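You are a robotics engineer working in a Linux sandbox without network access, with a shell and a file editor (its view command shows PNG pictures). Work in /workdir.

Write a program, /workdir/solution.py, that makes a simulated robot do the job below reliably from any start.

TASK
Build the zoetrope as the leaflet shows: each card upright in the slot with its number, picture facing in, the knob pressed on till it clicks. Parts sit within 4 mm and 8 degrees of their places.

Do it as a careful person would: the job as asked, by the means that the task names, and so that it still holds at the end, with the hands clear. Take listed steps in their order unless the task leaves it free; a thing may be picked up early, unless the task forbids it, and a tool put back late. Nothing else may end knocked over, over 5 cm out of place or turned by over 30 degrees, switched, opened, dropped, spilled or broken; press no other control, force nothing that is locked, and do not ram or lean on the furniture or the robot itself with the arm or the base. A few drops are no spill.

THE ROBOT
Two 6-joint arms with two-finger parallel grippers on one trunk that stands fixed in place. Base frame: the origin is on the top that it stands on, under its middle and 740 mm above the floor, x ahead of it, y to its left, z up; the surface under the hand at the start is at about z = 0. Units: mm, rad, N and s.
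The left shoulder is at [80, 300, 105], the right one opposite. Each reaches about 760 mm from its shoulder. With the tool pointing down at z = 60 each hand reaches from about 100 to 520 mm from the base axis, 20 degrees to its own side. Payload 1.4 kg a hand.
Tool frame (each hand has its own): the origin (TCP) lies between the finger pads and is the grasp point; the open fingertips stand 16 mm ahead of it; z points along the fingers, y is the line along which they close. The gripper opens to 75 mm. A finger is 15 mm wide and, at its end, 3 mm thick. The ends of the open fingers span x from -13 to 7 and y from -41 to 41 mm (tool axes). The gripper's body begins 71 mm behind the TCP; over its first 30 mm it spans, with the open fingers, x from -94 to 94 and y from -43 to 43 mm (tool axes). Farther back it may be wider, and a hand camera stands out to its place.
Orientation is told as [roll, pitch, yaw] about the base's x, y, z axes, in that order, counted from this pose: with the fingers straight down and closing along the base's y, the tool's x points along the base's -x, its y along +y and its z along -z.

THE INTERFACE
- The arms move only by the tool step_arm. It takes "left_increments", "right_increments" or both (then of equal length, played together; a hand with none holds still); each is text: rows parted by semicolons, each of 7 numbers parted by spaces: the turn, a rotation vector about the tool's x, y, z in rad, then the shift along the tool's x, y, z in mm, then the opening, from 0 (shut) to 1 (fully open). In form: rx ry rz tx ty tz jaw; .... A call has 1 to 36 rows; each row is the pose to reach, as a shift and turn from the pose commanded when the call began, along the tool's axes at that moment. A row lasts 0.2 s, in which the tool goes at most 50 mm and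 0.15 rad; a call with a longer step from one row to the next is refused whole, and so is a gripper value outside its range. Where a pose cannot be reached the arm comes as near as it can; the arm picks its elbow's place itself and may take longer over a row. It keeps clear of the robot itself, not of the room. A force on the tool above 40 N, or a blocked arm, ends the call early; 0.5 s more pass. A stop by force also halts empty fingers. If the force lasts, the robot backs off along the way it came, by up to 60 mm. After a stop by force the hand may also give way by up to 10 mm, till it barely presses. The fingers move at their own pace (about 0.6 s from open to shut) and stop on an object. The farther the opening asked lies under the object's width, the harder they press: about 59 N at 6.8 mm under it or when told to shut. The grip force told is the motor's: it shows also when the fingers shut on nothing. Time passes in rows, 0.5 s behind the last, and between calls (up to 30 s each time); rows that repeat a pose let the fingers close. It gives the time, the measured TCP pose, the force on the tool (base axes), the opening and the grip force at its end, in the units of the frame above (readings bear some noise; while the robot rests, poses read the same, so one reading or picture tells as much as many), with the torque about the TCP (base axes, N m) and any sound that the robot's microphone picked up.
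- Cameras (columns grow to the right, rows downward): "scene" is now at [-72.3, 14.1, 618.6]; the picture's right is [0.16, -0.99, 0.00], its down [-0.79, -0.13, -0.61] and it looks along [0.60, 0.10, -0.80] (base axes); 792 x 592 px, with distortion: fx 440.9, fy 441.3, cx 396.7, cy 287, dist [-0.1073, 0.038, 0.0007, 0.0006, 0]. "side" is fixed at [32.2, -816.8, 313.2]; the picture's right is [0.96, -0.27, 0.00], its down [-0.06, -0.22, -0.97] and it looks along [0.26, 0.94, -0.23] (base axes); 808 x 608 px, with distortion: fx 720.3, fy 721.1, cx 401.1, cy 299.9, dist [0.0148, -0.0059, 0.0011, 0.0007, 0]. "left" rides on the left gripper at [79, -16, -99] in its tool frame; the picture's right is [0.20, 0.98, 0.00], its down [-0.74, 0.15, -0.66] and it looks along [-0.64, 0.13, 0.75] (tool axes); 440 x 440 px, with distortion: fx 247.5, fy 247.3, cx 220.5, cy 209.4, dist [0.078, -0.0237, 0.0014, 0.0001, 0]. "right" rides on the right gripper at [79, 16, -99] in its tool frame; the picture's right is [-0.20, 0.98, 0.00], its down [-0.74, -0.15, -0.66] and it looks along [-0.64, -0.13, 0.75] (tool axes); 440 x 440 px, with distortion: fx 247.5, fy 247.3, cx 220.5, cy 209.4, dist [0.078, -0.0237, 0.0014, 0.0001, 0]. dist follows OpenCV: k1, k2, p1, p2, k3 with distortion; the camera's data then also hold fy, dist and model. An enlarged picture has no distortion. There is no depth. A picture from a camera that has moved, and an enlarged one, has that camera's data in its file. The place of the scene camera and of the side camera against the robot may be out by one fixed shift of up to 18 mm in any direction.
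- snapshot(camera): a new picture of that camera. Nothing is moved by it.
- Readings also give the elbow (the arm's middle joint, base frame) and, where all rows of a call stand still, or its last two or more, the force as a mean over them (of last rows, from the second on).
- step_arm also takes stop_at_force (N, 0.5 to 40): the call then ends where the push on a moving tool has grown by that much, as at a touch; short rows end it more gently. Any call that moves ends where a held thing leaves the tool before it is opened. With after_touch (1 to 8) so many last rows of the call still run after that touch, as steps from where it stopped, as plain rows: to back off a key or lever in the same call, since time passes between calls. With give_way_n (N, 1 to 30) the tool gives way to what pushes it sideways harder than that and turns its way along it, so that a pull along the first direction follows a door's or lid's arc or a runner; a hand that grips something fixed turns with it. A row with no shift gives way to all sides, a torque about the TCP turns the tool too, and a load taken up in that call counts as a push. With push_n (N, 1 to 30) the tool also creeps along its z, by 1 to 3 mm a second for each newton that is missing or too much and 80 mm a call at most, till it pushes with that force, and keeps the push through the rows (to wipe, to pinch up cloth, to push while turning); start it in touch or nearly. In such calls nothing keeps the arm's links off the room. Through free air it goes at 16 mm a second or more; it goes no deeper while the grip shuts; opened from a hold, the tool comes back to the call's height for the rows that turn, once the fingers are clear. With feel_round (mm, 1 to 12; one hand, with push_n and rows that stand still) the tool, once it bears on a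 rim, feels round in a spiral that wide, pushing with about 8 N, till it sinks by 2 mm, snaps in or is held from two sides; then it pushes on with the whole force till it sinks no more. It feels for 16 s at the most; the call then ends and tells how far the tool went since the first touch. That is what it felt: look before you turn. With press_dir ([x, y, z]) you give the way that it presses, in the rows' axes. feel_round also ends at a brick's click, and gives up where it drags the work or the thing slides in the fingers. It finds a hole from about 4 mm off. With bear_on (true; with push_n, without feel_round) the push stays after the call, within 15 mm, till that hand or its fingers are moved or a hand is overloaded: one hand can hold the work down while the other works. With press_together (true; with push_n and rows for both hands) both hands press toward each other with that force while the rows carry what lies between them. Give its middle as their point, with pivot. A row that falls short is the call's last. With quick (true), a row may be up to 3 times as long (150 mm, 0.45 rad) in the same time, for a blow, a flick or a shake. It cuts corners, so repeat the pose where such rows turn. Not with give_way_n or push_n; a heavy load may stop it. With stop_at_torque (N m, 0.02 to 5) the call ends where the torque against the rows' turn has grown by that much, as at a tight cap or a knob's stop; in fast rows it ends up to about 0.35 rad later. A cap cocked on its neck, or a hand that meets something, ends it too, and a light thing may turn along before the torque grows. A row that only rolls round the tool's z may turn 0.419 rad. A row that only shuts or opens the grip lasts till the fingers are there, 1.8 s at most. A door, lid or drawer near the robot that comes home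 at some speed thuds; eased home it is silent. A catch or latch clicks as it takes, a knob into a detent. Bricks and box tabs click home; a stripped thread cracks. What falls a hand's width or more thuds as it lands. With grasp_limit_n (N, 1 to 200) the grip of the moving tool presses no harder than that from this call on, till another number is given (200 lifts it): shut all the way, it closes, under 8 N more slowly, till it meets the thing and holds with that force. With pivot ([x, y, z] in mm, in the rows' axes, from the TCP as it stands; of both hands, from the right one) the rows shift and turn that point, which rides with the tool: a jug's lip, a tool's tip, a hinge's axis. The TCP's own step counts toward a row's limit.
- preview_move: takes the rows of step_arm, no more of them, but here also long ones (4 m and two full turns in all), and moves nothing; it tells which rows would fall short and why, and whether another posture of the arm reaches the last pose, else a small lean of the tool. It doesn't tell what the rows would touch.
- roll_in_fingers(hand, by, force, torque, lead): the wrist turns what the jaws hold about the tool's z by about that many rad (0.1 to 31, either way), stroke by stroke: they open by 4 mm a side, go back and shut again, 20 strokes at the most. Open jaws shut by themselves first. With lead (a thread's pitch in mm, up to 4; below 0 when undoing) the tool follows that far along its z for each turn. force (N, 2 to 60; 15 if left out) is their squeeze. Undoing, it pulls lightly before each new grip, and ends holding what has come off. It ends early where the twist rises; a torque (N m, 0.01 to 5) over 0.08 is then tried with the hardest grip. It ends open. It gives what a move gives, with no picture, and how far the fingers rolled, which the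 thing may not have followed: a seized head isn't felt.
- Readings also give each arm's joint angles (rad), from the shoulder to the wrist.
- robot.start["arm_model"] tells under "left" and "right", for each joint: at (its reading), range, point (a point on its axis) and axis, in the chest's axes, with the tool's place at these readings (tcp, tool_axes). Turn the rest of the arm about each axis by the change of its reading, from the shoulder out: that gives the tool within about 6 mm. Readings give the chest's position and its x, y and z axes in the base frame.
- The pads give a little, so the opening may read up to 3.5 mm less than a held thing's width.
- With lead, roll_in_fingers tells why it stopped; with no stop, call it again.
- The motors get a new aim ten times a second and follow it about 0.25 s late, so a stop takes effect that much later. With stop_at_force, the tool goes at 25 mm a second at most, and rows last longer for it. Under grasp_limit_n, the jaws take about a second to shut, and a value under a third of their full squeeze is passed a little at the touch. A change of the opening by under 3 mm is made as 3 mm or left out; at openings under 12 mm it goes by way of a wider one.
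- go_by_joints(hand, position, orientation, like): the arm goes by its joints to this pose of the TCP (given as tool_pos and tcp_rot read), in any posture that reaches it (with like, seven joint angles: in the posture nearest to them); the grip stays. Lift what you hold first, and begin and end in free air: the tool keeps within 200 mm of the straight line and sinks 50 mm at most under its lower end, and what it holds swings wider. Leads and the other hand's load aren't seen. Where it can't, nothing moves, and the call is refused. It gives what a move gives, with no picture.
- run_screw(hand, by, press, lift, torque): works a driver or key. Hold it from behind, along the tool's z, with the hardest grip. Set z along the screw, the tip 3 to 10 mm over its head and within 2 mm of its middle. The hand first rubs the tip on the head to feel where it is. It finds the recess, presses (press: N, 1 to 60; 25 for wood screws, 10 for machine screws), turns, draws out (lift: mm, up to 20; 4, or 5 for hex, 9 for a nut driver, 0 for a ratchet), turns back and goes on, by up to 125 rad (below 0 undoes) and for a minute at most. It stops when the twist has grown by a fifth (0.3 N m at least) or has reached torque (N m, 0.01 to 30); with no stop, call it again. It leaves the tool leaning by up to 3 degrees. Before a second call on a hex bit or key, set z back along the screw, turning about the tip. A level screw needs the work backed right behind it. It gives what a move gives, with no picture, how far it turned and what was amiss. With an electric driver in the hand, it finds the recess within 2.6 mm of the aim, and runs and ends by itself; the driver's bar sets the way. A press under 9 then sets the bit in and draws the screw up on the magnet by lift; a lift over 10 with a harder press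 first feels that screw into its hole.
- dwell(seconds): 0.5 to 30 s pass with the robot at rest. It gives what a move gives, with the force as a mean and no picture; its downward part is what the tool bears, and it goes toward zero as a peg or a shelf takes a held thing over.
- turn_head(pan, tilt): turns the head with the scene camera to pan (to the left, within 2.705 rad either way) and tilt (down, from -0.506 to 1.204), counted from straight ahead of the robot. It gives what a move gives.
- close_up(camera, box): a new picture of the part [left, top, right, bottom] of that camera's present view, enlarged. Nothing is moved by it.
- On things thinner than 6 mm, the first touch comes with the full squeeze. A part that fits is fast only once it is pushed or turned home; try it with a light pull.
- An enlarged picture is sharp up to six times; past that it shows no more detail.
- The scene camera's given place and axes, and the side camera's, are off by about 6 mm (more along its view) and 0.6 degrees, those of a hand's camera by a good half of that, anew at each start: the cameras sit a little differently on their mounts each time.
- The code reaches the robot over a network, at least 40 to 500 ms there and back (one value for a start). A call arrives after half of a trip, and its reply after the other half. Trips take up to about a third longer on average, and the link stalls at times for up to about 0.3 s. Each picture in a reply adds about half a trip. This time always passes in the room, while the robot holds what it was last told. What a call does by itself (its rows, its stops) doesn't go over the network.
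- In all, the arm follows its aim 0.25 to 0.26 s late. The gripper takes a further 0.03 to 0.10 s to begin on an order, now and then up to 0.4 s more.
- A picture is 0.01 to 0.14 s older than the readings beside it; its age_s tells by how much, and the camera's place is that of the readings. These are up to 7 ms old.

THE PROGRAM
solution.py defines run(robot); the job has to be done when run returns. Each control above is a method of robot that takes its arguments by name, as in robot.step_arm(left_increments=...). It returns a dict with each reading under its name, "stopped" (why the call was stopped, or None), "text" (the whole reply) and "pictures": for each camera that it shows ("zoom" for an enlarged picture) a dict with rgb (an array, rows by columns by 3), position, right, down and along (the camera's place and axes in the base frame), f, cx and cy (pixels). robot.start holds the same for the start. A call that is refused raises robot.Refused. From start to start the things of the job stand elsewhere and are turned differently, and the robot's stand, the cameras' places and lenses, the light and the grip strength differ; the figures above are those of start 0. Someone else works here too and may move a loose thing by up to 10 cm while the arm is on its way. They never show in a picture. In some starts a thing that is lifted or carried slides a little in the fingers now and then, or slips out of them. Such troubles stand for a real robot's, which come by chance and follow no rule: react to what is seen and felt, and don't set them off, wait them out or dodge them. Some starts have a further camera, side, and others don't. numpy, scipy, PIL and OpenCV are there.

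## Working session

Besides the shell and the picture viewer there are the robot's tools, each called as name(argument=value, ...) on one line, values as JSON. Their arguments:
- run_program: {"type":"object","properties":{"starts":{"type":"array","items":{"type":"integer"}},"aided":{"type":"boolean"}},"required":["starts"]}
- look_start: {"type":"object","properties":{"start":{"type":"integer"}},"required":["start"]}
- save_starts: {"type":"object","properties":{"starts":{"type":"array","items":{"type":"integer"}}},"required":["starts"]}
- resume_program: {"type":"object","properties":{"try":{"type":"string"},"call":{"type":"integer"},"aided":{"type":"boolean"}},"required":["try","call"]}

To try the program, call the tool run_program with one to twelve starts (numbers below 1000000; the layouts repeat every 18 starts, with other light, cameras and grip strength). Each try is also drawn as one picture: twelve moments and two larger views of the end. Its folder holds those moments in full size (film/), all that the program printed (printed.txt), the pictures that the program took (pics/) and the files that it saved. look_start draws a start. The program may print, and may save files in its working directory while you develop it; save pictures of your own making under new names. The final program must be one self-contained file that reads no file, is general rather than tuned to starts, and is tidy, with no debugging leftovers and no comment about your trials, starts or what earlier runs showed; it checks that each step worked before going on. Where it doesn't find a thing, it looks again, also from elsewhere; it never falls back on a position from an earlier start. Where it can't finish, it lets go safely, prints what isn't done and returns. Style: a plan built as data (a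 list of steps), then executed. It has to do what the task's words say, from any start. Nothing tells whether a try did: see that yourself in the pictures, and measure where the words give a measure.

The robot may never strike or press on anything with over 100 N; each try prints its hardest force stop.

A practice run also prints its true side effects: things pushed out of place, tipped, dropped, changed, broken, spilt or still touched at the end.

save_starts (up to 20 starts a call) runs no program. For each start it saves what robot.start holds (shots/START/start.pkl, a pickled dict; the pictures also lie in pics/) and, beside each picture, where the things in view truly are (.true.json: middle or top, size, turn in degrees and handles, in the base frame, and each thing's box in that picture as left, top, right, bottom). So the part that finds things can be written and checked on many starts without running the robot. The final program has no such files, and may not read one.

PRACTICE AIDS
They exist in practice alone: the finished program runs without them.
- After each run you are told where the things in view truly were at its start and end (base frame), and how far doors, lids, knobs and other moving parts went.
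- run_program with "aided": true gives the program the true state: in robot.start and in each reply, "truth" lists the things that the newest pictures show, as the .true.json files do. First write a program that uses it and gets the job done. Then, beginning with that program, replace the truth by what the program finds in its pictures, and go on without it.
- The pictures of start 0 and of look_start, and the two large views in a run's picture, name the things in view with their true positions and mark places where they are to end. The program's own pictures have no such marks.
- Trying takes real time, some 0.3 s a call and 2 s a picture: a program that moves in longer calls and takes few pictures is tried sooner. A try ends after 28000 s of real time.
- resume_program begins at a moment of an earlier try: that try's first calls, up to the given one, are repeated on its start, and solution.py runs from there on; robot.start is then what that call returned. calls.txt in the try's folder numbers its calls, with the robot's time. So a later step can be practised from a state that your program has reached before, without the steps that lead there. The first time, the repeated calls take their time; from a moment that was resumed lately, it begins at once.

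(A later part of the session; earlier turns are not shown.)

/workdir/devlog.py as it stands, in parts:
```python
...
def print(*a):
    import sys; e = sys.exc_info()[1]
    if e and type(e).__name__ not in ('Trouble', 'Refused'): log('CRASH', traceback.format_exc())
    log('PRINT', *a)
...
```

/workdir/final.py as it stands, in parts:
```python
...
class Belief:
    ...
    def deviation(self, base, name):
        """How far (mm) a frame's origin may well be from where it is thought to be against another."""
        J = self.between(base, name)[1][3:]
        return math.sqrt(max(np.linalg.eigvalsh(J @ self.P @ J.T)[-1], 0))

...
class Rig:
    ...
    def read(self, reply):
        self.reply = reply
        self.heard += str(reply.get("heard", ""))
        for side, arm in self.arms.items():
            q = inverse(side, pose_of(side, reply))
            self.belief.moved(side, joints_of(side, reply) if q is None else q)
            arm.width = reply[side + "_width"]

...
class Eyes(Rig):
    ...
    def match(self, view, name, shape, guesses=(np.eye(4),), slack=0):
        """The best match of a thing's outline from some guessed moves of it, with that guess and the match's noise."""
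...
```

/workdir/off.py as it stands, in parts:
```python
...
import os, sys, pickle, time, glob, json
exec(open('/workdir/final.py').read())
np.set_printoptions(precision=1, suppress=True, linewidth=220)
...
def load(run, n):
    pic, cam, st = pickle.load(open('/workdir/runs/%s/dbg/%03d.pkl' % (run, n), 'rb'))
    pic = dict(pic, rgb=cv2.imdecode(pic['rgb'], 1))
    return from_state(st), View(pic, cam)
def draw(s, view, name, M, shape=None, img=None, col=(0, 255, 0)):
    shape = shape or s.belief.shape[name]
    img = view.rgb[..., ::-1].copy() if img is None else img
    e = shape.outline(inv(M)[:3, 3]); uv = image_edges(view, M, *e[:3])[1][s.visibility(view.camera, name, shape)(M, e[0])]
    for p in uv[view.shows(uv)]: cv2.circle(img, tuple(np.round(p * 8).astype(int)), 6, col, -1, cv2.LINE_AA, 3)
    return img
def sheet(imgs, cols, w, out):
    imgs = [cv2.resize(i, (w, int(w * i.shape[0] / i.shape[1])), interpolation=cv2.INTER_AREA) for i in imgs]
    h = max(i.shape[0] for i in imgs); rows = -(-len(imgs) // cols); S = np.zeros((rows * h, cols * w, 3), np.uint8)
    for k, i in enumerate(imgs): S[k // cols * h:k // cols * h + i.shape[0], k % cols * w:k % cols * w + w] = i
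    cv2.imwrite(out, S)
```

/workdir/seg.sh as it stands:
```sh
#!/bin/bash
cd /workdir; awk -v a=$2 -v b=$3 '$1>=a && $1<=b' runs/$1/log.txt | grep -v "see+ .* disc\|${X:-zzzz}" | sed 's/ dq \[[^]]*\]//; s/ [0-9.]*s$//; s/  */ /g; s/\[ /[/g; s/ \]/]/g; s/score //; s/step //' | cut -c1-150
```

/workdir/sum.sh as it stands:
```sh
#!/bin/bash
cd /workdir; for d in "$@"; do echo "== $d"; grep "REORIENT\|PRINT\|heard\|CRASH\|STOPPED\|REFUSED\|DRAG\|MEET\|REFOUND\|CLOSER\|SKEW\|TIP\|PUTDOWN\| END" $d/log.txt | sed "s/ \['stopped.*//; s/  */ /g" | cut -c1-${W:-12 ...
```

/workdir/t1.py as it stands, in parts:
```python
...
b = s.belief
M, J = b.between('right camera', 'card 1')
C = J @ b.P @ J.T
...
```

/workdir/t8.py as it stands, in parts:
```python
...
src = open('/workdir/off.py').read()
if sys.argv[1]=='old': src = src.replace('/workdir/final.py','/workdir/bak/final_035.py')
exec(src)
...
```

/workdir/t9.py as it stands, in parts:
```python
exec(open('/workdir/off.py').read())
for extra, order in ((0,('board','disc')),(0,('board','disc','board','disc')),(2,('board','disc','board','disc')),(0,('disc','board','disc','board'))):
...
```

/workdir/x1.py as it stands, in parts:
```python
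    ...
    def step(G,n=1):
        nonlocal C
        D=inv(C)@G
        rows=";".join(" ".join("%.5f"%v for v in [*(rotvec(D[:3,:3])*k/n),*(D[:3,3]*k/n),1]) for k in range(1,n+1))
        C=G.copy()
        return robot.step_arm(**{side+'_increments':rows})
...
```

run_program(starts=[101,202,303,404,505,606,707,808,909,1010,1111,1212])

```text
start 101: the program ran to its end; ended at 905 s after 735 calls; force stops 0; side effects: none; picture: runs/037_start101/film.png
truly, at the start (base frame, mm): bearing collar middle [216.0, 221.0, 16.0], turned 16.0 degrees; slotted disc middle [261.0, 432.0, 27.0], turned -144.0 degrees; spacer sleeve middle [550.0, 387.0, 9.0], turned 96.0 degrees; picture card middle [260.0, -105.0, 41.0], turned -90.0 degrees; picture card middle [260.0, -177.0, 41.0], turned -90.0 degrees; picture card middle [260.0, -249.0, 41.0], turned -90.0 degrees; picture card middle [260.0, -321.0, 41.0], turned -90.0 degrees; picture card middle [355.0, -105.0, 41.0], turned -90.0 degrees; picture card middle [355.0, -177.0, 41.0], turned -90.0 degrees; picture card middle [355.0, -249.0, 41.0], turned -90.0 degrees; picture card middle [355.0, -321.0, 41.0], turned -90.0 degrees; picture card middle [450.0, -105.0, 41.0], turned -90.0 degrees; picture card middle [450.0, -177.0, 41.0], turned -90.0 degrees; picture card middle [450.0, -249.0, 41.0], turned -90.0 degrees; picture card middle [450.0, -321.0, 41.0], turned -90.0 degrees; top ring middle [435.0, 220.0, 22.0], turned -90.0 degrees
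truly, at the end (base frame, mm): bearing collar middle [360.0, 30.0, 42.0], turned 2.0 degrees; slotted disc middle [360.0, 30.0, 65.0], turned 124.0 degrees; spacer sleeve middle [360.0, 30.0, 98.0], turned 140.0 degrees; picture card middle [417.0, 69.0, 83.0], turned -55.0 degrees; picture card middle [292.0, 25.0, 83.0], turned 95.0 degrees; picture card middle [399.0, -26.0, 83.0], turned -146.0 degrees; picture card middle [322.0, 87.0, 83.0], turned 34.0 degrees; picture card middle [331.0, -31.0, 83.0], turned 155.0 degrees; picture card middle [355.0, 98.0, 83.0], turned 4.0 degrees; picture card middle [421.0, 1.0, 83.0], turned -116.0 degrees; picture card middle [304.0, -8.0, 83.0], turned 124.0 degrees; picture card middle [365.0, -37.0, 83.0], turned -175.0 degrees; picture card middle [299.0, 60.0, 83.0], turned 64.0 degrees; picture card middle [428.0, 35.0, 83.0], turned -86.0 degrees; picture card middle [390.0, 92.0, 83.0], turned -25.0 degrees; top ring middle [361.0, 30.0, 120.0], turned -116.0 degrees

start 202: the program ran to its end; ended at 720 s after 657 calls; force stops 0; side effects: none; picture: runs/037_start202/film.png
truly, at the start (base frame, mm): bearing collar middle [189.0, 160.0, 11.0], turned 60.0 degrees; slotted disc middle [232.0, 353.0, 27.0], turned 60.0 degrees; spacer sleeve middle [507.0, 365.0, 26.0], turned 132.0 degrees; picture card middle [260.0, -105.0, 41.0], turned -90.0 degrees; picture card middle [260.0, -177.0, 41.0], turned -90.0 degrees; picture card middle [260.0, -249.0, 41.0], turned -90.0 degrees; picture card middle [260.0, -321.0, 41.0], turned -90.0 degrees; picture card middle [355.0, -105.0, 41.0], turned -90.0 degrees; picture card middle [355.0, -177.0, 41.0], turned -90.0 degrees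; picture card middle [355.0, -249.0, 41.0], turned -90.0 degrees; picture card middle [355.0, -321.0, 41.0], turned -90.0 degrees; picture card middle [450.0, -105.0, 41.0], turned -90.0 degrees; picture card middle [450.0, -177.0, 41.0], turned -90.0 degrees; picture card middle [450.0, -249.0, 41.0], turned -90.0 degrees; picture card middle [450.0, -321.0, 41.0], turned -90.0 degrees; top ring middle [435.0, 220.0, 22.0], turned -90.0 degrees
truly, at the end (base frame, mm): bearing collar middle [360.0, 30.0, 42.0], turned 150.0 degrees; slotted disc middle [360.0, 30.0, 65.0], turned 123.0 degrees; spacer sleeve middle [360.0, 30.0, 98.0], turned -133.0 degrees; picture card middle [417.0, 67.0, 83.0], turned -57.0 degrees; picture card middle [292.0, 27.0, 83.0], turned 93.0 degrees; picture card middle [397.0, -27.0, 83.0], turned -147.0 degrees; picture card middle [323.0, 87.0, 83.0], turned 33.0 degrees; picture card middle [328.0, -30.0, 83.0], turned 153.0 degrees; picture card middle [357.0, 98.0, 83.0], turned 3.0 degrees; picture card middle [420.0, -1.0, 83.0], turned -117.0 degrees; picture card middle [303.0, -7.0, 83.0], turned 123.0 degrees; picture card middle [363.0, -38.0, 83.0], turned -177.0 degrees; picture card middle [299.0, 62.0, 83.0], turned 62.0 degrees; picture card middle [428.0, 34.0, 83.0], turned -87.0 degrees; picture card middle [391.0, 91.0, 83.0], turned -27.0 degrees; top ring middle [360.0, 30.0, 120.0], turned -117.0 degrees

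start 303: the program ran to its end; ended at 889 s after 710 calls; force stops 0; side effects: none; picture: runs/037_start303/film.png
truly, at the start (base frame, mm): bearing collar middle [175.0, 138.0, 6.0], turned 46.0 degrees; slotted disc middle [255.0, 425.0, 27.0], turned 103.0 degrees; spacer sleeve middle [404.0, 368.0, 26.0], turned -40.0 degrees; picture card middle [260.0, -105.0, 41.0], turned -90.0 degrees; picture card middle [260.0, -177.0, 41.0], turned -90.0 degrees; picture card middle [260.0, -249.0, 41.0], turned -90.0 degrees; picture card middle [260.0, -321.0, 41.0], turned -90.0 degrees; picture card middle [355.0, -105.0, 41.0], turned -90.0 degrees; picture card middle [355.0, -177.0, 41.0], turned -90.0 degrees; picture card middle [355.0, -249.0, 41.0], turned -90.0 degrees; picture card middle [355.0, -321.0, 41.0], turned -90.0 degrees; picture card middle [450.0, -105.0, 41.0], turned -90.0 degrees; picture card middle [450.0, -177.0, 41.0], turned -90.0 degrees; picture card middle [450.0, -249.0, 41.0], turned -90.0 degrees; picture card middle [450.0, -321.0, 41.0], turned -90.0 degrees; top ring middle [435.0, 220.0, 22.0], turned -90.0 degrees
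truly, at the end (base frame, mm): bearing collar middle [360.0, 30.0, 42.0], turned 30.0 degrees; slotted disc middle [360.0, 30.0, 65.0], turned 139.0 degrees; spacer sleeve middle [360.0, 30.0, 98.0], turned 36.0 degrees; picture card middle [405.0, 81.0, 83.0], turned -41.0 degrees; picture card middle [296.0, 8.0, 83.0], turned 109.0 degrees; picture card middle [412.0, -14.0, 83.0], turned -131.0 degrees; picture card middle [311.0, 73.0, 83.0], turned 49.0 degrees; picture card middle [348.0, -37.0, 83.0], turned 169.0 degrees; picture card middle [338.0, 94.0, 83.0], turned 19.0 degrees; picture card middle [425.0, 18.0, 83.0], turned -101.0 degrees; picture card middle [316.0, -22.0, 83.0], turned 139.0 degrees; picture card middle [383.0, -34.0, 83.0], turned -161.0 degrees; picture card middle [294.0, 43.0, 83.0], turned 79.0 degrees; picture card middle [425.0, 52.0, 83.0], turned -71.0 degrees; picture card middle [373.0, 97.0, 83.0], turned -11.0 degrees; top ring middle [360.0, 30.0, 120.0], turned -101.0 degrees

start 404: the program ran to its end; ended at 805 s after 702 calls; force stops 0; side effects: none; picture: runs/037_start404/film.png
truly, at the start (base frame, mm): bearing collar middle [211.0, 63.0, 16.0], turned 43.0 degrees; slotted disc middle [240.0, 392.0, 27.0], turned 68.0 degrees; spacer sleeve middle [415.0, 392.0, 26.0], turned -122.0 degrees; picture card middle [260.0, -105.0, 41.0], turned -90.0 degrees; picture card middle [260.0, -177.0, 41.0], turned -90.0 degrees; picture card middle [260.0, -249.0, 41.0], turned -90.0 degrees; picture card middle [260.0, -321.0, 41.0], turned -90.0 degrees; picture card middle [355.0, -105.0, 41.0], turned -90.0 degrees; picture card middle [355.0, -177.0, 41.0], turned -90.0 degrees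; picture card middle [355.0, -249.0, 41.0], turned -90.0 degrees; picture card middle [355.0, -321.0, 41.0], turned -90.0 degrees; picture card middle [450.0, -105.0, 41.0], turned -90.0 degrees; picture card middle [450.0, -177.0, 41.0], turned -90.0 degrees; picture card middle [450.0, -249.0, 41.0], turned -90.0 degrees; picture card middle [450.0, -321.0, 41.0], turned -90.0 degrees; top ring middle [435.0, 220.0, 22.0], turned -90.0 degrees
truly, at the end (base frame, mm): bearing collar middle [360.0, 30.0, 42.0], turned 19.0 degrees; slotted disc middle [360.0, 30.0, 65.0], turned 129.0 degrees; spacer sleeve middle [360.0, 30.0, 98.0], turned -39.0 degrees; picture card middle [413.0, 74.0, 83.0], turned -51.0 degrees; picture card middle [293.0, 20.0, 83.0], turned 99.0 degrees; picture card middle [402.0, -21.0, 83.0], turned -141.0 degrees; picture card middle [318.0, 82.0, 83.0], turned 39.0 degrees; picture card middle [335.0, -33.0, 83.0], turned 159.0 degrees; picture card middle [349.0, 98.0, 83.0], turned 9.0 degrees; picture card middle [424.0, 6.0, 83.0], turned -111.0 degrees; picture card middle [307.0, -12.0, 83.0], turned 129.0 degrees; picture card middle [370.0, -37.0, 83.0], turned -170.0 degrees; picture card middle [296.0, 55.0, 83.0], turned 69.0 degrees; picture card middle [427.0, 42.0, 83.0], turned -81.0 degrees; picture card middle [384.0, 94.0, 83.0], turned -21.0 degrees; top ring middle [360.0, 30.0, 120.0], turned -111.0 degrees

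start 505: the program ran to its end; ended at 739 s after 602 calls; force stops 0; side effects: none; picture: runs/037_start505/film.png
truly, at the start (base frame, mm): bearing collar middle [242.0, 44.0, 16.0], turned 61.0 degrees; slotted disc middle [312.0, 370.0, 27.0], turned -18.0 degrees; spacer sleeve middle [464.0, 371.0, 26.0], turned 66.0 degrees; picture card middle [260.0, -155.0, 41.0], turned -90.0 degrees; picture card middle [260.0, -227.0, 41.0], turned -90.0 degrees; picture card middle [260.0, -299.0, 41.0], turned -90.0 degrees; picture card middle [260.0, -371.0, 41.0], turned -90.0 degrees; picture card middle [355.0, -155.0, 41.0], turned -90.0 degrees; picture card middle [355.0, -227.0, 41.0], turned -90.0 degrees; picture card middle [355.0, -299.0, 41.0], turned -90.0 degrees; picture card middle [355.0, -371.0, 41.0], turned -90.0 degrees; picture card middle [450.0, -155.0, 41.0], turned -90.0 degrees; picture card middle [450.0, -227.0, 41.0], turned -90.0 degrees; picture card middle [450.0, -299.0, 41.0], turned -90.0 degrees; picture card middle [450.0, -371.0, 41.0], turned -90.0 degrees; top ring middle [435.0, 170.0, 22.0], turned -90.0 degrees
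truly, at the end (base frame, mm): bearing collar middle [361.0, -20.0, 42.0], turned 31.0 degrees; slotted disc middle [360.0, -20.0, 65.0], turned 121.0 degrees; spacer sleeve middle [360.0, -20.0, 98.0], turned -132.0 degrees; picture card middle [418.0, 16.0, 83.0], turned -58.0 degrees; picture card middle [292.0, -21.0, 83.0], turned 91.0 degrees; picture card middle [396.0, -78.0, 83.0], turned -148.0 degrees; picture card middle [325.0, 39.0, 83.0], turned 32.0 degrees; picture card middle [328.0, -79.0, 83.0], turned 151.0 degrees; picture card middle [358.0, 49.0, 83.0], turned 1.0 degrees; picture card middle [420.0, -52.0, 83.0], turned -119.0 degrees; picture card middle [302.0, -55.0, 83.0], turned 121.0 degrees; picture card middle [362.0, -88.0, 83.0], turned -178.0 degrees; picture card middle [301.0, 13.0, 83.0], turned 61.0 degrees; picture card middle [428.0, -18.0, 83.0], turned -88.0 degrees; picture card middle [393.0, 40.0, 83.0], turned -29.0 degrees; top ring middle [360.0, -20.0, 120.0], turned -119.0 degrees

start 606: the program ran to its end; ended at 1002 s after 661 calls; force stops 0; side effects: none; picture: runs/037_start606/film.png
truly, at the start (base frame, mm): bearing collar middle [192.0, 217.0, 12.0], turned 28.0 degrees; slotted disc middle [290.0, 335.0, 27.0], turned -90.0 degrees; spacer sleeve middle [401.0, 354.0, 26.0], turned 116.0 degrees; picture card middle [260.0, -105.0, 41.0], turned -90.0 degrees; picture card middle [260.0, -177.0, 41.0], turned -90.0 degrees; picture card middle [260.0, -249.0, 41.0], turned -90.0 degrees; picture card middle [260.0, -321.0, 41.0], turned -90.0 degrees; picture card middle [355.0, -105.0, 41.0], turned -90.0 degrees; picture card middle [355.0, -177.0, 41.0], turned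 -90.0 degrees; picture card middle [355.0, -249.0, 41.0], turned -90.0 degrees; picture card middle [355.0, -321.0, 41.0], turned -90.0 degrees; picture card middle [450.0, -105.0, 41.0], turned -90.0 degrees; picture card middle [450.0, -177.0, 41.0], turned -90.0 degrees; picture card middle [450.0, -249.0, 41.0], turned -90.0 degrees; picture card middle [450.0, -321.0, 41.0], turned -90.0 degrees; top ring middle [435.0, 220.0, 22.0], turned -90.0 degrees
truly, at the end (base frame, mm): bearing collar middle [360.0, 30.0, 42.0], turned 95.0 degrees; slotted disc middle [360.0, 30.0, 65.0], turned 127.0 degrees; spacer sleeve middle [360.0, 30.0, 98.0], turned 5.0 degrees; picture card middle [415.0, 70.0, 83.0], turned -53.0 degrees; picture card middle [293.0, 23.0, 83.0], turned 97.0 degrees; picture card middle [401.0, -25.0, 83.0], turned -144.0 degrees; picture card middle [320.0, 85.0, 83.0], turned 36.0 degrees; picture card middle [334.0, -31.0, 83.0], turned 157.0 degrees; picture card middle [353.0, 98.0, 83.0], turned 7.0 degrees; picture card middle [423.0, 3.0, 83.0], turned -113.0 degrees; picture card middle [306.0, -10.0, 83.0], turned 127.0 degrees; picture card middle [368.0, -37.0, 83.0], turned -174.0 degrees; picture card middle [298.0, 57.0, 83.0], turned 67.0 degrees; picture card middle [428.0, 38.0, 83.0], turned -84.0 degrees; picture card middle [388.0, 92.0, 83.0], turned -23.0 degrees; top ring middle [360.0, 30.0, 120.0], turned -114.0 degrees

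start 707: the program ran to its end; ended at 809 s after 595 calls; force stops 0; side effects: none; picture: runs/037_start707/film.png
truly, at the start (base frame, mm): bearing collar middle [204.0, 230.0, 16.0], turned 178.0 degrees; slotted disc middle [242.0, 418.0, 27.0], turned 13.0 degrees; spacer sleeve middle [498.0, 348.0, 26.0], turned 100.0 degrees; picture card middle [260.0, -105.0, 41.0], turned -90.0 degrees; picture card middle [260.0, -177.0, 41.0], turned -90.0 degrees; picture card middle [260.0, -249.0, 41.0], turned -90.0 degrees; picture card middle [260.0, -321.0, 41.0], turned -90.0 degrees; picture card middle [355.0, -105.0, 41.0], turned -90.0 degrees; picture card middle [355.0, -177.0, 41.0], turned -90.0 degrees; picture card middle [355.0, -249.0, 41.0], turned -90.0 degrees; picture card middle [355.0, -321.0, 41.0], turned -90.0 degrees; picture card middle [450.0, -105.0, 41.0], turned -90.0 degrees; picture card middle [450.0, -177.0, 41.0], turned -90.0 degrees; picture card middle [450.0, -249.0, 41.0], turned -90.0 degrees; picture card middle [450.0, -321.0, 41.0], turned -90.0 degrees; top ring middle [435.0, 220.0, 22.0], turned -90.0 degrees
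truly, at the end (base frame, mm): bearing collar middle [360.0, 30.0, 42.0], turned 130.0 degrees; slotted disc middle [360.0, 30.0, 65.0], turned -153.0 degrees; spacer sleeve middle [360.0, 30.0, 98.0], turned -7.0 degrees; picture card middle [329.0, 90.0, 83.0], turned 28.0 degrees; picture card middle [357.0, -38.0, 83.0], turned 178.0 degrees; picture card middle [421.0, 61.0, 83.0], turned -63.0 degrees; picture card middle [302.0, 0.0, 83.0], turned 117.0 degrees; picture card middle [418.0, -7.0, 83.0], turned -123.0 degrees; picture card middle [295.0, 33.0, 83.0], turned 87.0 degrees; picture card middle [397.0, 88.0, 83.0], turned -33.0 degrees; picture card middle [392.0, -30.0, 83.0], turned -153.0 degrees; picture card middle [428.0, 27.0, 83.0], turned -93.0 degrees; picture card middle [324.0, -27.0, 83.0], turned 147.0 degrees; picture card middle [364.0, 98.0, 83.0], turned -2.0 degrees; picture card middle [303.0, 67.0, 83.0], turned 57.0 degrees; top ring middle [361.0, 30.0, 120.0], turned -153.0 degrees

start 808: the program ran to its end; ended at 780 s after 672 calls; force stops 0; side effects: none; picture: runs/037_start808/film.png
truly, at the start (base frame, mm): bearing collar middle [120.0, 112.0, 6.0], turned -113.0 degrees; slotted disc middle [298.0, 408.0, 27.0], turned -172.0 degrees; spacer sleeve middle [489.0, 369.0, 26.0], turned -54.0 degrees; picture card middle [260.0, -105.0, 41.0], turned -90.0 degrees; picture card middle [260.0, -177.0, 41.0], turned -90.0 degrees; picture card middle [260.0, -249.0, 41.0], turned -90.0 degrees; picture card middle [260.0, -321.0, 41.0], turned -90.0 degrees; picture card middle [355.0, -105.0, 41.0], turned -90.0 degrees; picture card middle [355.0, -177.0, 41.0], turned -90.0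 degrees; picture card middle [355.0, -249.0, 41.0], turned -90.0 degrees; picture card middle [355.0, -321.0, 41.0], turned -90.0 degrees; picture card middle [450.0, -105.0, 41.0], turned -90.0 degrees; picture card middle [450.0, -177.0, 41.0], turned -90.0 degrees; picture card middle [450.0, -249.0, 41.0], turned -90.0 degrees; picture card middle [450.0, -321.0, 41.0], turned -90.0 degrees; top ring middle [435.0, 220.0, 22.0], turned -90.0 degrees
truly, at the end (base frame, mm): bearing collar middle [361.0, 30.0, 42.0], turned -153.0 degrees; slotted disc middle [360.0, 30.0, 65.0], turned 128.0 degrees; spacer sleeve middle [360.0, 30.0, 98.0], turned -78.0 degrees; picture card middle [414.0, 72.0, 83.0], turned -52.0 degrees; picture card middle [293.0, 21.0, 83.0], turned 98.0 degrees; picture card middle [401.0, -22.0, 83.0], turned -142.0 degrees; picture card middle [318.0, 84.0, 83.0], turned 38.0 degrees; picture card middle [334.0, -33.0, 83.0], turned 158.0 degrees; picture card middle [351.0, 98.0, 83.0], turned 8.0 degrees; picture card middle [423.0, 5.0, 83.0], turned -112.0 degrees; picture card middle [306.0, -12.0, 83.0], turned 128.0 degrees; picture card middle [369.0, -37.0, 83.0], turned -171.0 degrees; picture card middle [297.0, 56.0, 83.0], turned 68.0 degrees; picture card middle [425.0, 39.0, 83.0], turned -82.0 degrees; picture card middle [385.0, 94.0, 83.0], turned -22.0 degrees; top ring middle [360.0, 30.0, 120.0], turned -112.0 degrees

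start 909: the program ran to its end; ended at 866 s after 657 calls; force stops 0; side effects: none; picture: runs/037_start909/film.png
truly, at the start (base frame, mm): bearing collar middle [225.0, 249.0, 16.0], turned 12.0 degrees; slotted disc middle [344.0, 443.0, 26.0], turned -93.0 degrees; spacer sleeve middle [456.0, 323.0, 26.0], turned 98.0 degrees; picture card middle [260.0, -105.0, 41.0], turned -90.0 degrees; picture card middle [260.0, -177.0, 41.0], turned -90.0 degrees; picture card middle [260.0, -249.0, 41.0], turned -90.0 degrees; picture card middle [260.0, -321.0, 41.0], turned -90.0 degrees; picture card middle [355.0, -105.0, 41.0], turned -90.0 degrees; picture card middle [355.0, -177.0, 41.0], turned -90.0 degrees; picture card middle [355.0, -249.0, 41.0], turned -90.0 degrees; picture card middle [355.0, -321.0, 41.0], turned -90.0 degrees; picture card middle [450.0, -105.0, 41.0], turned -90.0 degrees; picture card middle [450.0, -177.0, 41.0], turned -90.0 degrees; picture card middle [450.0, -249.0, 41.0], turned -90.0 degrees; picture card middle [450.0, -321.0, 41.0], turned -90.0 degrees; top ring middle [435.0, 220.0, 22.0], turned -90.0 degrees
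truly, at the end (base frame, mm): bearing collar middle [360.0, 30.0, 42.0], turned -19.0 degrees; slotted disc middle [360.0, 31.0, 65.0], turned 141.0 degrees; spacer sleeve middle [361.0, 31.0, 98.0], turned -1.0 degrees; picture card middle [403.0, 83.0, 83.0], turned -39.0 degrees; picture card middle [297.0, 7.0, 83.0], turned 111.0 degrees; picture card middle [413.0, -13.0, 83.0], turned -129.0 degrees; picture card middle [310.0, 73.0, 83.0], turned 51.0 degrees; picture card middle [350.0, -36.0, 83.0], turned 171.0 degrees; picture card middle [337.0, 94.0, 83.0], turned 20.0 degrees; picture card middle [428.0, 20.0, 83.0], turned -100.0 degrees; picture card middle [317.0, -22.0, 83.0], turned 141.0 degrees; picture card middle [384.0, -33.0, 83.0], turned -159.0 degrees; picture card middle [293.0, 42.0, 83.0], turned 81.0 degrees; picture card middle [424.0, 55.0, 83.0], turned -70.0 degrees; picture card middle [371.0, 98.0, 83.0], turned -10.0 degrees; top ring middle [361.0, 30.0, 120.0], turned -100.0 degrees

start 1010: the program ran to its end; ended at 1049 s after 653 calls; force stops 0; side effects: none; picture: runs/037_start1010/film.png
truly, at the start (base frame, mm): bearing collar middle [109.0, 139.0, 6.0], turned 141.0 degrees; slotted disc middle [289.0, 490.0, 26.0], turned 124.0 degrees; spacer sleeve middle [457.0, 456.0, 26.0], turned -105.0 degrees; picture card middle [260.0, -55.0, 41.0], turned -90.0 degrees; picture card middle [260.0, -127.0, 41.0], turned -90.0 degrees; picture card middle [260.0, -199.0, 41.0], turned -90.0 degrees; picture card middle [260.0, -271.0, 41.0], turned -90.0 degrees; picture card middle [355.0, -55.0, 41.0], turned -90.0 degrees; picture card middle [355.0, -127.0, 41.0], turned -90.0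 degrees; picture card middle [355.0, -199.0, 41.0], turned -90.0 degrees; picture card middle [355.0, -271.0, 41.0], turned -90.0 degrees; picture card middle [450.0, -55.0, 41.0], turned -90.0 degrees; picture card middle [450.0, -127.0, 41.0], turned -90.0 degrees; picture card middle [450.0, -199.0, 41.0], turned -90.0 degrees; picture card middle [450.0, -271.0, 41.0], turned -90.0 degrees; top ring middle [435.0, 270.0, 22.0], turned -90.0 degrees
truly, at the end (base frame, mm): slotted disc middle [360.0, 80.0, 65.0], turned -119.0 degrees; spacer sleeve middle [360.0, 81.0, 98.0], turned 23.0 degrees; picture card middle [301.0, 114.0, 83.0], turned 61.0 degrees; picture card middle [394.0, 22.0, 83.0], turned -149.0 degrees; picture card middle [392.0, 138.0, 83.0], turned -29.0 degrees; picture card middle [327.0, 21.0, 83.0], turned 151.0 degrees; picture card middle [428.0, 82.0, 83.0], turned -90.0 degrees; picture card middle [302.0, 45.0, 83.0], turned 121.0 degrees; picture card middle [359.0, 149.0, 83.0], turned 1.0 degrees; picture card middle [419.0, 47.0, 83.0], turned -119.0 degrees; picture card middle [418.0, 115.0, 83.0], turned -59.0 degrees; picture card middle [361.0, 12.0, 83.0], turned -179.0 degrees; picture card middle [326.0, 139.0, 83.0], turned 31.0 degrees; picture card middle [294.0, 79.0, 83.0], turned 91.0 degrees; top ring middle [360.0, 80.0, 120.0], turned -119.0 degrees; thrust washer middle [360.0, 80.0, 136.0], turned -150.0 degrees

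start 1111: the program ran to its end; ended at 805 s after 614 calls; force stops 0; side effects: none; picture: runs/037_start1111/film.png
truly, at the start (base frame, mm): bearing collar middle [35.0, 153.0, 6.0], turned -59.0 degrees; slotted disc middle [231.0, 365.0, 27.0], turned 63.0 degrees; spacer sleeve middle [403.0, 302.0, 26.0], turned 20.0 degrees; picture card middle [210.0, -155.0, 41.0], turned -90.0 degrees; picture card middle [210.0, -227.0, 41.0], turned -90.0 degrees; picture card middle [210.0, -299.0, 41.0], turned -90.0 degrees; picture card middle [210.0, -371.0, 41.0], turned -90.0 degrees; picture card middle [305.0, -155.0, 41.0], turned -90.0 degrees; picture card middle [305.0, -227.0, 41.0], turned -90.0 degrees; picture card middle [305.0, -299.0, 41.0], turned -90.0 degrees; picture card middle [305.0, -371.0, 41.0], turned -90.0 degrees; picture card middle [400.0, -155.0, 41.0], turned -90.0 degrees; picture card middle [400.0, -227.0, 41.0], turned -90.0 degrees; picture card middle [400.0, -299.0, 41.0], turned -90.0 degrees; picture card middle [400.0, -371.0, 41.0], turned -90.0 degrees; top ring middle [385.0, 170.0, 22.0], turned -90.0 degrees
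truly, at the end (base frame, mm): bearing collar middle [310.0, -20.0, 42.0], turned 180.0 degrees; slotted disc middle [310.0, -20.0, 65.0], turned 121.0 degrees; spacer sleeve middle [310.0, -20.0, 98.0], turned 144.0 degrees; picture card middle [368.0, 16.0, 83.0], turned -59.0 degrees; picture card middle [242.0, -22.0, 83.0], turned 91.0 degrees; picture card middle [345.0, -78.0, 83.0], turned -148.0 degrees; picture card middle [274.0, 38.0, 83.0], turned 31.0 degrees; picture card middle [277.0, -79.0, 83.0], turned 151.0 degrees; picture card middle [308.0, 48.0, 83.0], turned 2.0 degrees; picture card middle [369.0, -52.0, 83.0], turned -119.0 degrees; picture card middle [252.0, -55.0, 83.0], turned 121.0 degrees; picture card middle [312.0, -88.0, 83.0], turned -178.0 degrees; picture card middle [250.0, 12.0, 83.0], turned 61.0 degrees; picture card middle [378.0, -18.0, 83.0], turned -89.0 degrees; picture card middle [342.0, 40.0, 83.0], turned -29.0 degrees; top ring middle [310.0, -20.0, 120.0], turned -119.0 degrees

start 1212: the program ran to its end; ended at 1048 s after 619 calls; force stops 0; side effects: none; picture: runs/037_start1212/film.png
truly, at the start (base frame, mm): bearing collar middle [110.0, -97.0, 6.0], turned -166.0 degrees; slotted disc middle [217.0, 152.0, 27.0], turned 130.0 degrees; spacer sleeve middle [432.0, 189.0, 26.0], turned 111.0 degrees; picture card middle [260.0, -305.0, 41.0], turned -90.0 degrees; picture card middle [260.0, -377.0, 41.0], turned -90.0 degrees; picture card middle [260.0, -449.0, 41.0], turned -90.0 degrees; picture card middle [260.0, -521.0, 41.0], turned -90.0 degrees; picture card middle [355.0, -305.0, 41.0], turned -90.0 degrees; picture card middle [355.0, -377.0, 41.0], turned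 -90.0 degrees; picture card middle [355.0, -449.0, 41.0], turned -90.0 degrees; picture card middle [355.0, -521.0, 41.0], turned -90.0 degrees; picture card middle [450.0, -305.0, 41.0], turned -90.0 degrees; picture card middle [450.0, -377.0, 41.0], turned -90.0 degrees; picture card middle [450.0, -449.0, 41.0], turned -90.0 degrees; picture card middle [450.0, -521.0, 41.0], turned -90.0 degrees; top ring middle [435.0, 20.0, 22.0], turned -90.0 degrees
truly, at the end (base frame, mm): bearing collar middle [360.0, -170.0, 42.0], turned 164.0 degrees; slotted disc middle [360.0, -170.0, 65.0], turned 105.0 degrees; spacer sleeve middle [360.0, -170.0, 98.0], turned 112.0 degrees; picture card middle [426.0, -154.0, 83.0], turned -75.0 degrees; picture card middle [294.0, -153.0, 83.0], turned 74.0 degrees; picture card middle [377.0, -236.0, 83.0], turned -165.0 degrees; picture card middle [342.0, -105.0, 83.0], turned 15.0 degrees; picture card middle [311.0, -218.0, 83.0], turned 135.0 degrees; picture card middle [378.0, -105.0, 83.0], turned -15.0 degrees; picture card middle [408.0, -219.0, 83.0], turned -135.0 degrees; picture card middle [294.0, -188.0, 83.0], turned 104.0 degrees; picture card middle [342.0, -236.0, 83.0], turned 165.0 degrees; picture card middle [312.0, -122.0, 83.0], turned 45.0 degrees; picture card middle [425.0, -188.0, 83.0], turned -106.0 degrees; picture card middle [408.0, -123.0, 83.0], turned -45.0 degrees; top ring middle [360.0, -170.0, 120.0], turned -135.0 degrees
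```

```bash
cd /workdir && cp -r src bak/src_037 && W=115 ./sum.sh runs/037_* | grep -v "SKEW\|TIP\| END"
```

```text
== runs/037_start101
116 PUTDOWN left sleeve [223.2 -17.6 19. ]
160 PRINT put the sleeve on the spindle: the sleeve is not to be seen at the spindle
179 REFOUND scene 0.57 sleeve [361.4 49.7 81.6] tilt 2 yaw 0
182 CLOSER True sleeve [372.3 50.9 69.8] tilt 2 yaw 0
723 TEXT heard: snap
== runs/037_start1010
636 TEXT heard: snap
== runs/037_start1111
 42 PRINT put the collar on the spindle: the right arm stopped: out of reach
602 TEXT heard: snap
== runs/037_start1212
584 PRINT press the knob on till it clicks: the right arm has no clear way
607 TEXT heard: snap
== runs/037_start202
 71 STOPPED stopped in row 3 (left hand): the held thing left the tool; the commanded pose is now the measured one
 71 PRINT put the disc on the spindle: the left arm stopped: stopped in row 3 (left hand): the held thing left the 
 75 REFOUND left 0.52 disc [236.2 353.1 26.7] tilt 0 yaw 60
645 TEXT heard: snap
== runs/037_start303
279 PRINT stand card 4 in its slot: the card 4 is not over its slot
698 TEXT heard: snap
== runs/037_start404
109 PRINT put the sleeve on the spindle: the sleeve is not where it was
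112 REFOUND left 0.86 sleeve [466.9 356.2 26.3] tilt 0 yaw 0
690 TEXT heard: snap
== runs/037_start505
590 TEXT heard: snap
== runs/037_start606
649 TEXT heard: snap
== runs/037_start707
579 TEXT heard: snap
== runs/037_start808
659 TEXT heard: snap
== runs/037_start909
100 PRINT put the sleeve on the spindle: the sleeve is not where it was
109 REFOUND scene 0.89 sleeve [381. 346.2 26.3] tilt 0 yaw -0
645 TEXT heard: snap
```

```bash
cd /workdir && X="board" ./seg.sh 037_start101 108 162 | cut -c1-130; ./seg.sh 037_start1111 40 44 | cut -c1-200;  ./seg.sh 037_start1212 580 587 | grep -v " see"
```

```text
108 drive left by [2.8 1.7 1.1] short [2.2 0.3 0.] F [-8.5, -2.6, -1.1] w 33.3
109 see left sleeve 0.77/0.76 n 184 sur 2.2 [-0.2 0.3 -0.] [-0. 0.1 0.1]
110 drive left by [2. 0.5 -0.] short [2.3 0.8 0.8] F [-3.0, -1.3, 2.1] w 33.0
111 see left sleeve 0.74/0.74 n 185 sur 1.5 [0.1 -0.2 0.3] [0. 0.1 0.1]
112 drive left by [2.4 0.7 1.] short [-0.8 0. 0.1] F [-2.4, -0.8, 0.0] w 33.3
113 see left sleeve 0.76/0.76 n 184 sur 0.6 [0.1 0. 0.3] [0. 0. 0.1]
114 grip left 0 -> 17.1 32.2
115 drive left by [-0.1 0. 30.] short [2.4 0. 1.9] F [3.7, 0.3, 0.7] w 17.1
116 see left sleeve 0.69/0.69 n 134 sur 0.2 [-0.3 0.1 0.4] [-0. 0.1 0.4]
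116 see+ left sleeve 0.73/0.70 n 144 sur 0.8 [-2.1 -0.6 3.] [-0.4 2.9 1.]
116 in hand [-0.5 -0. -0.3] r[-0.4 -0.1 -0.]
116 PUTDOWN left sleeve [223.2 -17.6 19.]
117 drive left by [-309.5 -436.6 13.7] short [0.4 -2.3 2.7] F [0.8, -4.9, 0.9] w 17.1
118 see left stand 0.59/0.42 n 91 sur 1.5 [-1.1 -1.5 -2.8] [-0.6 0.7 -0.1]
118 see left card 4 0.72/0.63 n 174 sur 4.5 [1.4 5.9 1.7] [-0.5 -0.1 -0.2]
118 see left card 10 0.65/0.60 n 171 sur 1.4 [-0.7 2.1 1.] [0.1 -0.1 -0.3]
118 see+ left card 10 0.60/0.46 n 184 sur 0.7 [-0.9 2.3 1.5] [-1.1 -0.3 -0.6]
118 see left sleeve 0.82/0.81 n 137 sur 6.7 [-0.6 0.3 1.] [1.3 1. 0.3]
119 see scene sleeve 0.68/0.65 n 116 sur 18.1 [-3.6 7.1 2.8] [0.4 0.1 0.2]
120 drive left by [-2.7 -4.2 -25.7] short [-0.4 -2. -0.8] F [1.3, -0.8, 7.6] w 17.1
121 grip left 30.1 -> 30.0 0.0
122 drive left by [0.2 0.5 30.1] short [-0.7 -1. 3.1] F [0.5, -0.2, -2.2] w 30.0
123 see left sleeve 0.83/0.84 n 180 sur 2.4 [1.2 2.3 1.] [2.1 1.4 0.2]
123 PICK sleeve right cost 7.7 lean 65 at [224.5 -15.7 19.7] q [1.3 0.6 1.6 1.2 -0.3 0.9] to [350.9 29.8 82.1] [0.9 -0. 2.3 -0.3 -
125 drive left by [-101.3 682.1 189.] short [-0.9 1.3 2.9] F [1.3, 2.4, 3.8] w 30.0
127 drive right by [91.6 626.4 -180.7] short [1.4 0.1 2.3] F [-2.3, -5.3, -1.0] w 32.8
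128 see right sleeve 0.89/0.90 n 161 sur 1.2 [7. -1.4 1.7] [-0.5 -0.8 0.5]
129 drive right by [7.4 -0.9 -34.9] short [0.4 1.4 -1.8] F [-1.4, 0.3, 4.5] w 32.8
130 see right sleeve 0.88/0.86 n 162 sur 2.1 [0.5 -1.2 0.9] [-0.6 -0.5 -0.1]
131 drive right by [0.9 0.4 -1.5] short [0.3 1.1 -1.8] F [-0.9, -0.6, 2.7] w 32.8
132 see right sleeve 0.88/0.86 n 162 sur 3.9 [0.3 -0.7 0.8] [-0.3 -0.2 -0.2]
133 drive right by [0.6 0.7 -1.6] short [-0.1 0. -1.1] F [-1.5, -4.3, 1.8] w 32.8
134 see right sleeve 0.88/0.87 n 162 sur 0.9 [0.2 -0.2 0.] [-0.2 -0.1 -0.1]
135 grip right 0 -> 17.1 32.4
136 drive right by [0.2 -0.2 30.] short [0.3 1.2 1.5] F [-0.2, 0.6, -2.0] w 17.1
137 see right sleeve 0.83/0.84 n 111 sur 0.3 [0.2 0.4 0.5] [-0.2 -0.2 0.1]
137 in hand [1. 0. 0.3] r[-0. 0.2 0.3]
138 drive right by [113.9 45.7 142.6] short [0.6 0.1 -0.4] F [-3.9, -2.7, -2.6] w 17.1
139 drive left by [-6. -453.7 -36.9] short [-0.4 -2.7 -0.3] F [2.8, 0.2, 1.9] w 75.0
140 see right stand 0.78/0.76 n 131 sur 36.2 [23. 20. -0.2] [1.2 -0.2 -0.1]
140 see right sleeve 0.86/0.85 n 111 sur 7.5 [0.3 0.2 -0.5] [2.1 -2.8 0.]
141 see left stand 0.74/0.80 n 203 sur 0.6 [1.6 -3.5 -1.4] [0. -0.2 -0.2]
141 see left sleeve 0.02/0.02 n 111 sur 4.1 [4. 3.3 -0.2] [-0.3 0.4 -0.2]
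142 see scene stand 0.88/0.87 n 152 sur 3.1 [-0.4 -0.3 0.1] [0.1 -0. 0.]
142 see scene sleeve 0.28/0.18 n 22 sur 7.0 [-6.3 -3.5 1.] [0.3 -0.5 0.3]
142 rel sleeve [-22.6 -16.6 159.8] r[0.9 -2. -0.] 2.53
143 drive right by [23.3 17.1 -17.6] short [-0.1 0.4 0.2] F [-3.2, -3.4, -1.5] w 17.1
144 see right stand 0.78/0.56 n 141 sur 1.3 [-0.6 -0.4 1.3] [-0.2 0.1 -0.]
144 see right sleeve 0.73/0.75 n 113 sur 0.9 [-0.2 -0.1 -0.] [0.4 -0.5 0.1]
145 see left stand 0.89/0.90 n 131 sur 0.5 [0.3 0.1 -0.1] [0.1 0. 0.1]
145 see left sleeve 0.05/0.04 n 73 sur 0.5 [-0.6 -0.8 0.] [0.1 -0. 0.]
146 see scene stand 0.86/0.86 n 112 sur 2.0 [0.1 -0.4 -0.1] [0. -0. 0.]
146 see scene sleeve 0.01/0.01 n 18 sur 0.0 [0.3 0.1 -0.1] [-0. 0. -0.]
146 rel sleeve [0.9 -0.2 141.6] r[0.6 -0.4 0.] 1.50
147 drive right by [-0.7 0.6 -11.6] short [0.6 -1. 1.2] F [-1.5, -3.8, -0.4] w 17.1
148 see right stand 0.90/0.90 n 101 sur 9.4 [-1.6 0.8 0.] [-0.2 0.1 0.]
148 see right sleeve 0.72/0.73 n 85 sur 0.8 [-0.2 -0.2 0.1] [0. -0.3 0.]
149 see left stand 0.88/0.88 n 106 sur 0.2 [0.2 -0.1 -0.1] [-0. 0.1 0.]
149 see left sleeve 0.03/0.02 n 48 sur 7.8 [-3.4 -1.4 0.1] [0.5 -0.8 0.1]
150 see scene stand 0.80/0.80 n 84 sur 0.8 [0.2 -0.1 -0.2] [0.1 0. 0.]
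150 see scene sleeve 0.03/0.02 n 18 sur 0.6 [1.1 0.4 -0.2] [-0.1 0.1 -0.]
150 rel sleeve [0.5 -0.2 129.2] r[-0.1 -0. 0.] 1.16
151 drive right by [-0.6 0.6 -29.3] short [1.1 0.2 1.3] F [0.8, -0.3, 2.2] w 17.1
152 see right stand 0.73/0.50 n 62 sur 1.7 [0.5 -1. 1.1] [-0.1 -0.1 -0.]
152 see right sleeve 0.57/0.64 n 94 sur 0.7 [-0.3 -0.2 0.] [0.2 -0.2 -0.]
152 see+ right sleeve 0.65/0.65 n 64 sur 0.8 [-1.2 -1.3 0.4] [-3.2 2.8 -0.]
153 see left stand 0.73/0.73 n 40 sur 0.2 [0. -0.2 -0.1] [-0.1 0.1 0.]
153 see left sleeve 0.09/0.05 n 71 sur 0.5 [0.1 -0.4 0.1] [-0.1 0.2 -0.]
154 see scene stand nothing
154 see scene sleeve nothing
154 rel sleeve [-1.8 0.9 97.9] r[-0.1 0.3 -0.] 1.12
155 drive right by [1.6 -0.8 -23.] short [0.6 -0.9 -0.1] F [-1.7, -1.7, -0.3] w 17.1
156 grip right 30.1 -> 30.2 0.0
157 drive right by [0.3 -0.8 59.9] short [-0.6 -1.5 -1.9] F [-0.9, -0.7, -3.0] w 30.2
158 see right stand 0.87/0.84 n 85 sur 6.1 [2.4 1.4 3.3] [-0.1 0.1 0.]
158 see right sleeve 0.19/0.19 n 102 sur 3.8 [0.2 -0.1 -4.2] [0.7 -0.1 -0.]
158 see+ right sleeve 0.19/0.18 n 93 sur 3.4 [-0.8 0.2 -11.9] [-0.7 0.9 0.]
159 see left stand 0.92/0.92 n 126 sur 0.1 [0.2 -0. -0.2] [0.1 0. 0.]
159 see left sleeve 0.06/0.05 n 105 sur 6.9 [-0.2 0.1 -6.5] [-0.1 -0.2 -0.]
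159 see+ left sleeve 0.06/0.05 n 154 sur 4.9 [0.2 0.4 17.] [-0.6 0.5 -0.]
160 see scene stand 0.85/0.82 n 21 sur 2.8 [-0.7 -0.3 0.4] [0.1 0.1 0.]
160 see scene sleeve 0.16/0.17 n 85 sur 15.2 [1.1 0.9 3.9] [-1.5 -0.7 -0.1]
160 see+ scene sleeve 0.17/0.18 n 85 sur 4.6 [0.8 0.7 4.5] [-2.1 -1.2 0.]
160 PRINT put the sleeve on the spindle: the sleeve is not to be seen at the spindle
161 drive right by [0.2 -0.5 35.] short [-0.7 0.7 -3.4] F [-0.6, 0.9, -2.0] w 30.2
162 see scene stand 0.93/0.93 n 88 sur 1.4 [0. -0.2 -0.2] [0. -0.1 0.]
162 see scene sleeve 0.08/0.11 n 108 sur 10.5 [0.4 -0.2 -8.4] [0.4 -0.2 -0.]
162 see+ scene sleeve 0.07/0.07 n 145 sur 3.6 [-0.7 0.3 16.1] [-0. 0.1 -0.]
 40 see right stand 0.84/0.89 n 405 sur 1.1 [-1. 18. 6.1] [1.4 -1. 1.4]
 40 see right board 0.87/0.87 n 175 sur 0.7 [-0.7 -0.5 0.6] [0. 0. -0.2]
 40 SAVED 4 real 67 sim 36 cpu 5
 40 PICK collar right cost 9.5 lean 40 at [36.1 151. 0.2] q [1.5 0.4 1.9 0.2 0.4 0.5] to [312.4 -20.4 36.1] [0.9 -0. 2.2 0.2 -0. -0.]
 41 drive left by [-41.1 515. 40.7] short [2.3 -1.2 0.1] F [-1.1, -3.8, -4.7] w 75.0
 42 TEXT right hand out of reach, approached as far as the arm can: row 15 (row 15: the arm would meet the robot's body; short by 4.0 mm and 0.017 rad
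 42 PRINT put the collar on the spindle: the right arm stopped: out of reach
 43 drive right by [-0. -0.3 35.1] short [1.3 -3.9 -0.8] F [0.8, 5.8, 1.3] w 39.0
 44 PICK collar left cost 11.7 lean 30 at [36.1 151. 0.2] q [-2.3 0.1 2.4 1.1 0.3 -0.7] to [312.4 -20.4 36.1] [-0.6 0.4 1.8 0.9 -0.5 1.7]
580 grip right 31.9 -> 32.0 0.0
581 drive right by [0.1 -0.2 30.] short [0.2 -0.3 -0.3] F [-4.3, -1.4, -4.0] w 32.0
582 rel washer [-0.2 0.2 122.1] r[-0.1 -0. -0.] 0.48
582 SAVED 22 real 1981 sim 956 cpu 72
582 PICK knob right cost 5.8 lean 45 at [115.3 -152.1 6.8] q [0.9 0.2 2.1 1.1 0.2 -0.4] to [363.9 -173.8 140.2] [0.4 -0.3 2.1 0.6 -0.1 -0.1]
583 drive left by [78.7 20.8 -1.] short [-0.2 1.5 -0.3] F [-0.5, 0.9, -0.1] w 74.8
584 drive left by [-204.7 522.5 33.7] short [-0.1 0.8 1.3] F [1.1, 4.1, 2.8] w 74.8
584 PRINT press the knob on till it clicks: the right arm has no clear way
585 drive right by [0.1 -0.2 35.] short [0.3 0.5 -1.3] F [-5.0, -0.9, -3.7] w 32.0
585 PICK knob left cost 8.9 lean 45 at [115.3 -152.1 6.8] q [-1.1 0.7 1.4 1.1 -0.5 1.6] to [363.9 -173.8 140.2] [-1. 0.6 1. 0.8 -0.1 -0.]
586 drive right by [-221.4 -459.5 21.9] short [0.7 -0.1 0.7] F [1.5, -3.3, 2.1] w 32.0
587 drive left by [6.6 -764.8 -165.1] short [-0.5 1.5 -0.9] F [-2.8, 4.0, 0.1] w 39.8
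```

```bash
cd /workdir && cat > t6.py <<'E'
import sys
src = open('/workdir/off.py').read()
if sys.argv[1]=='old': src = src.replace('/workdir/final.py','/workdir/bak/final_035.py')
exec(src)
s, view = load('037_start101', 140)
f = s.match(view, 'stand', s.belief.shape['stand'])[0]
print(f.score, f.closure, f.count, f.surprise, f.step[3:], s.belief.deviation('right camera','stand'))
sheet([cv2.imread('runs/037_start101/dbg/140.jpg'), draw(s, view, 'stand', f.M), cv2.imread('runs/037_start101/dbg/141.jpg')], 3, 500, 'v/m.png')
E
python3 t6.py new; python3 t6.py old
```

```text
0.77608204 0.7598579941096572 131 36.00384900146121 [23.1 19.8 -0.2] 6.399839931724937
0.77608204 0.7598579941096572 131 36.00384900146121 [23.1 19.8 -0.2] 6.399839931724937
```

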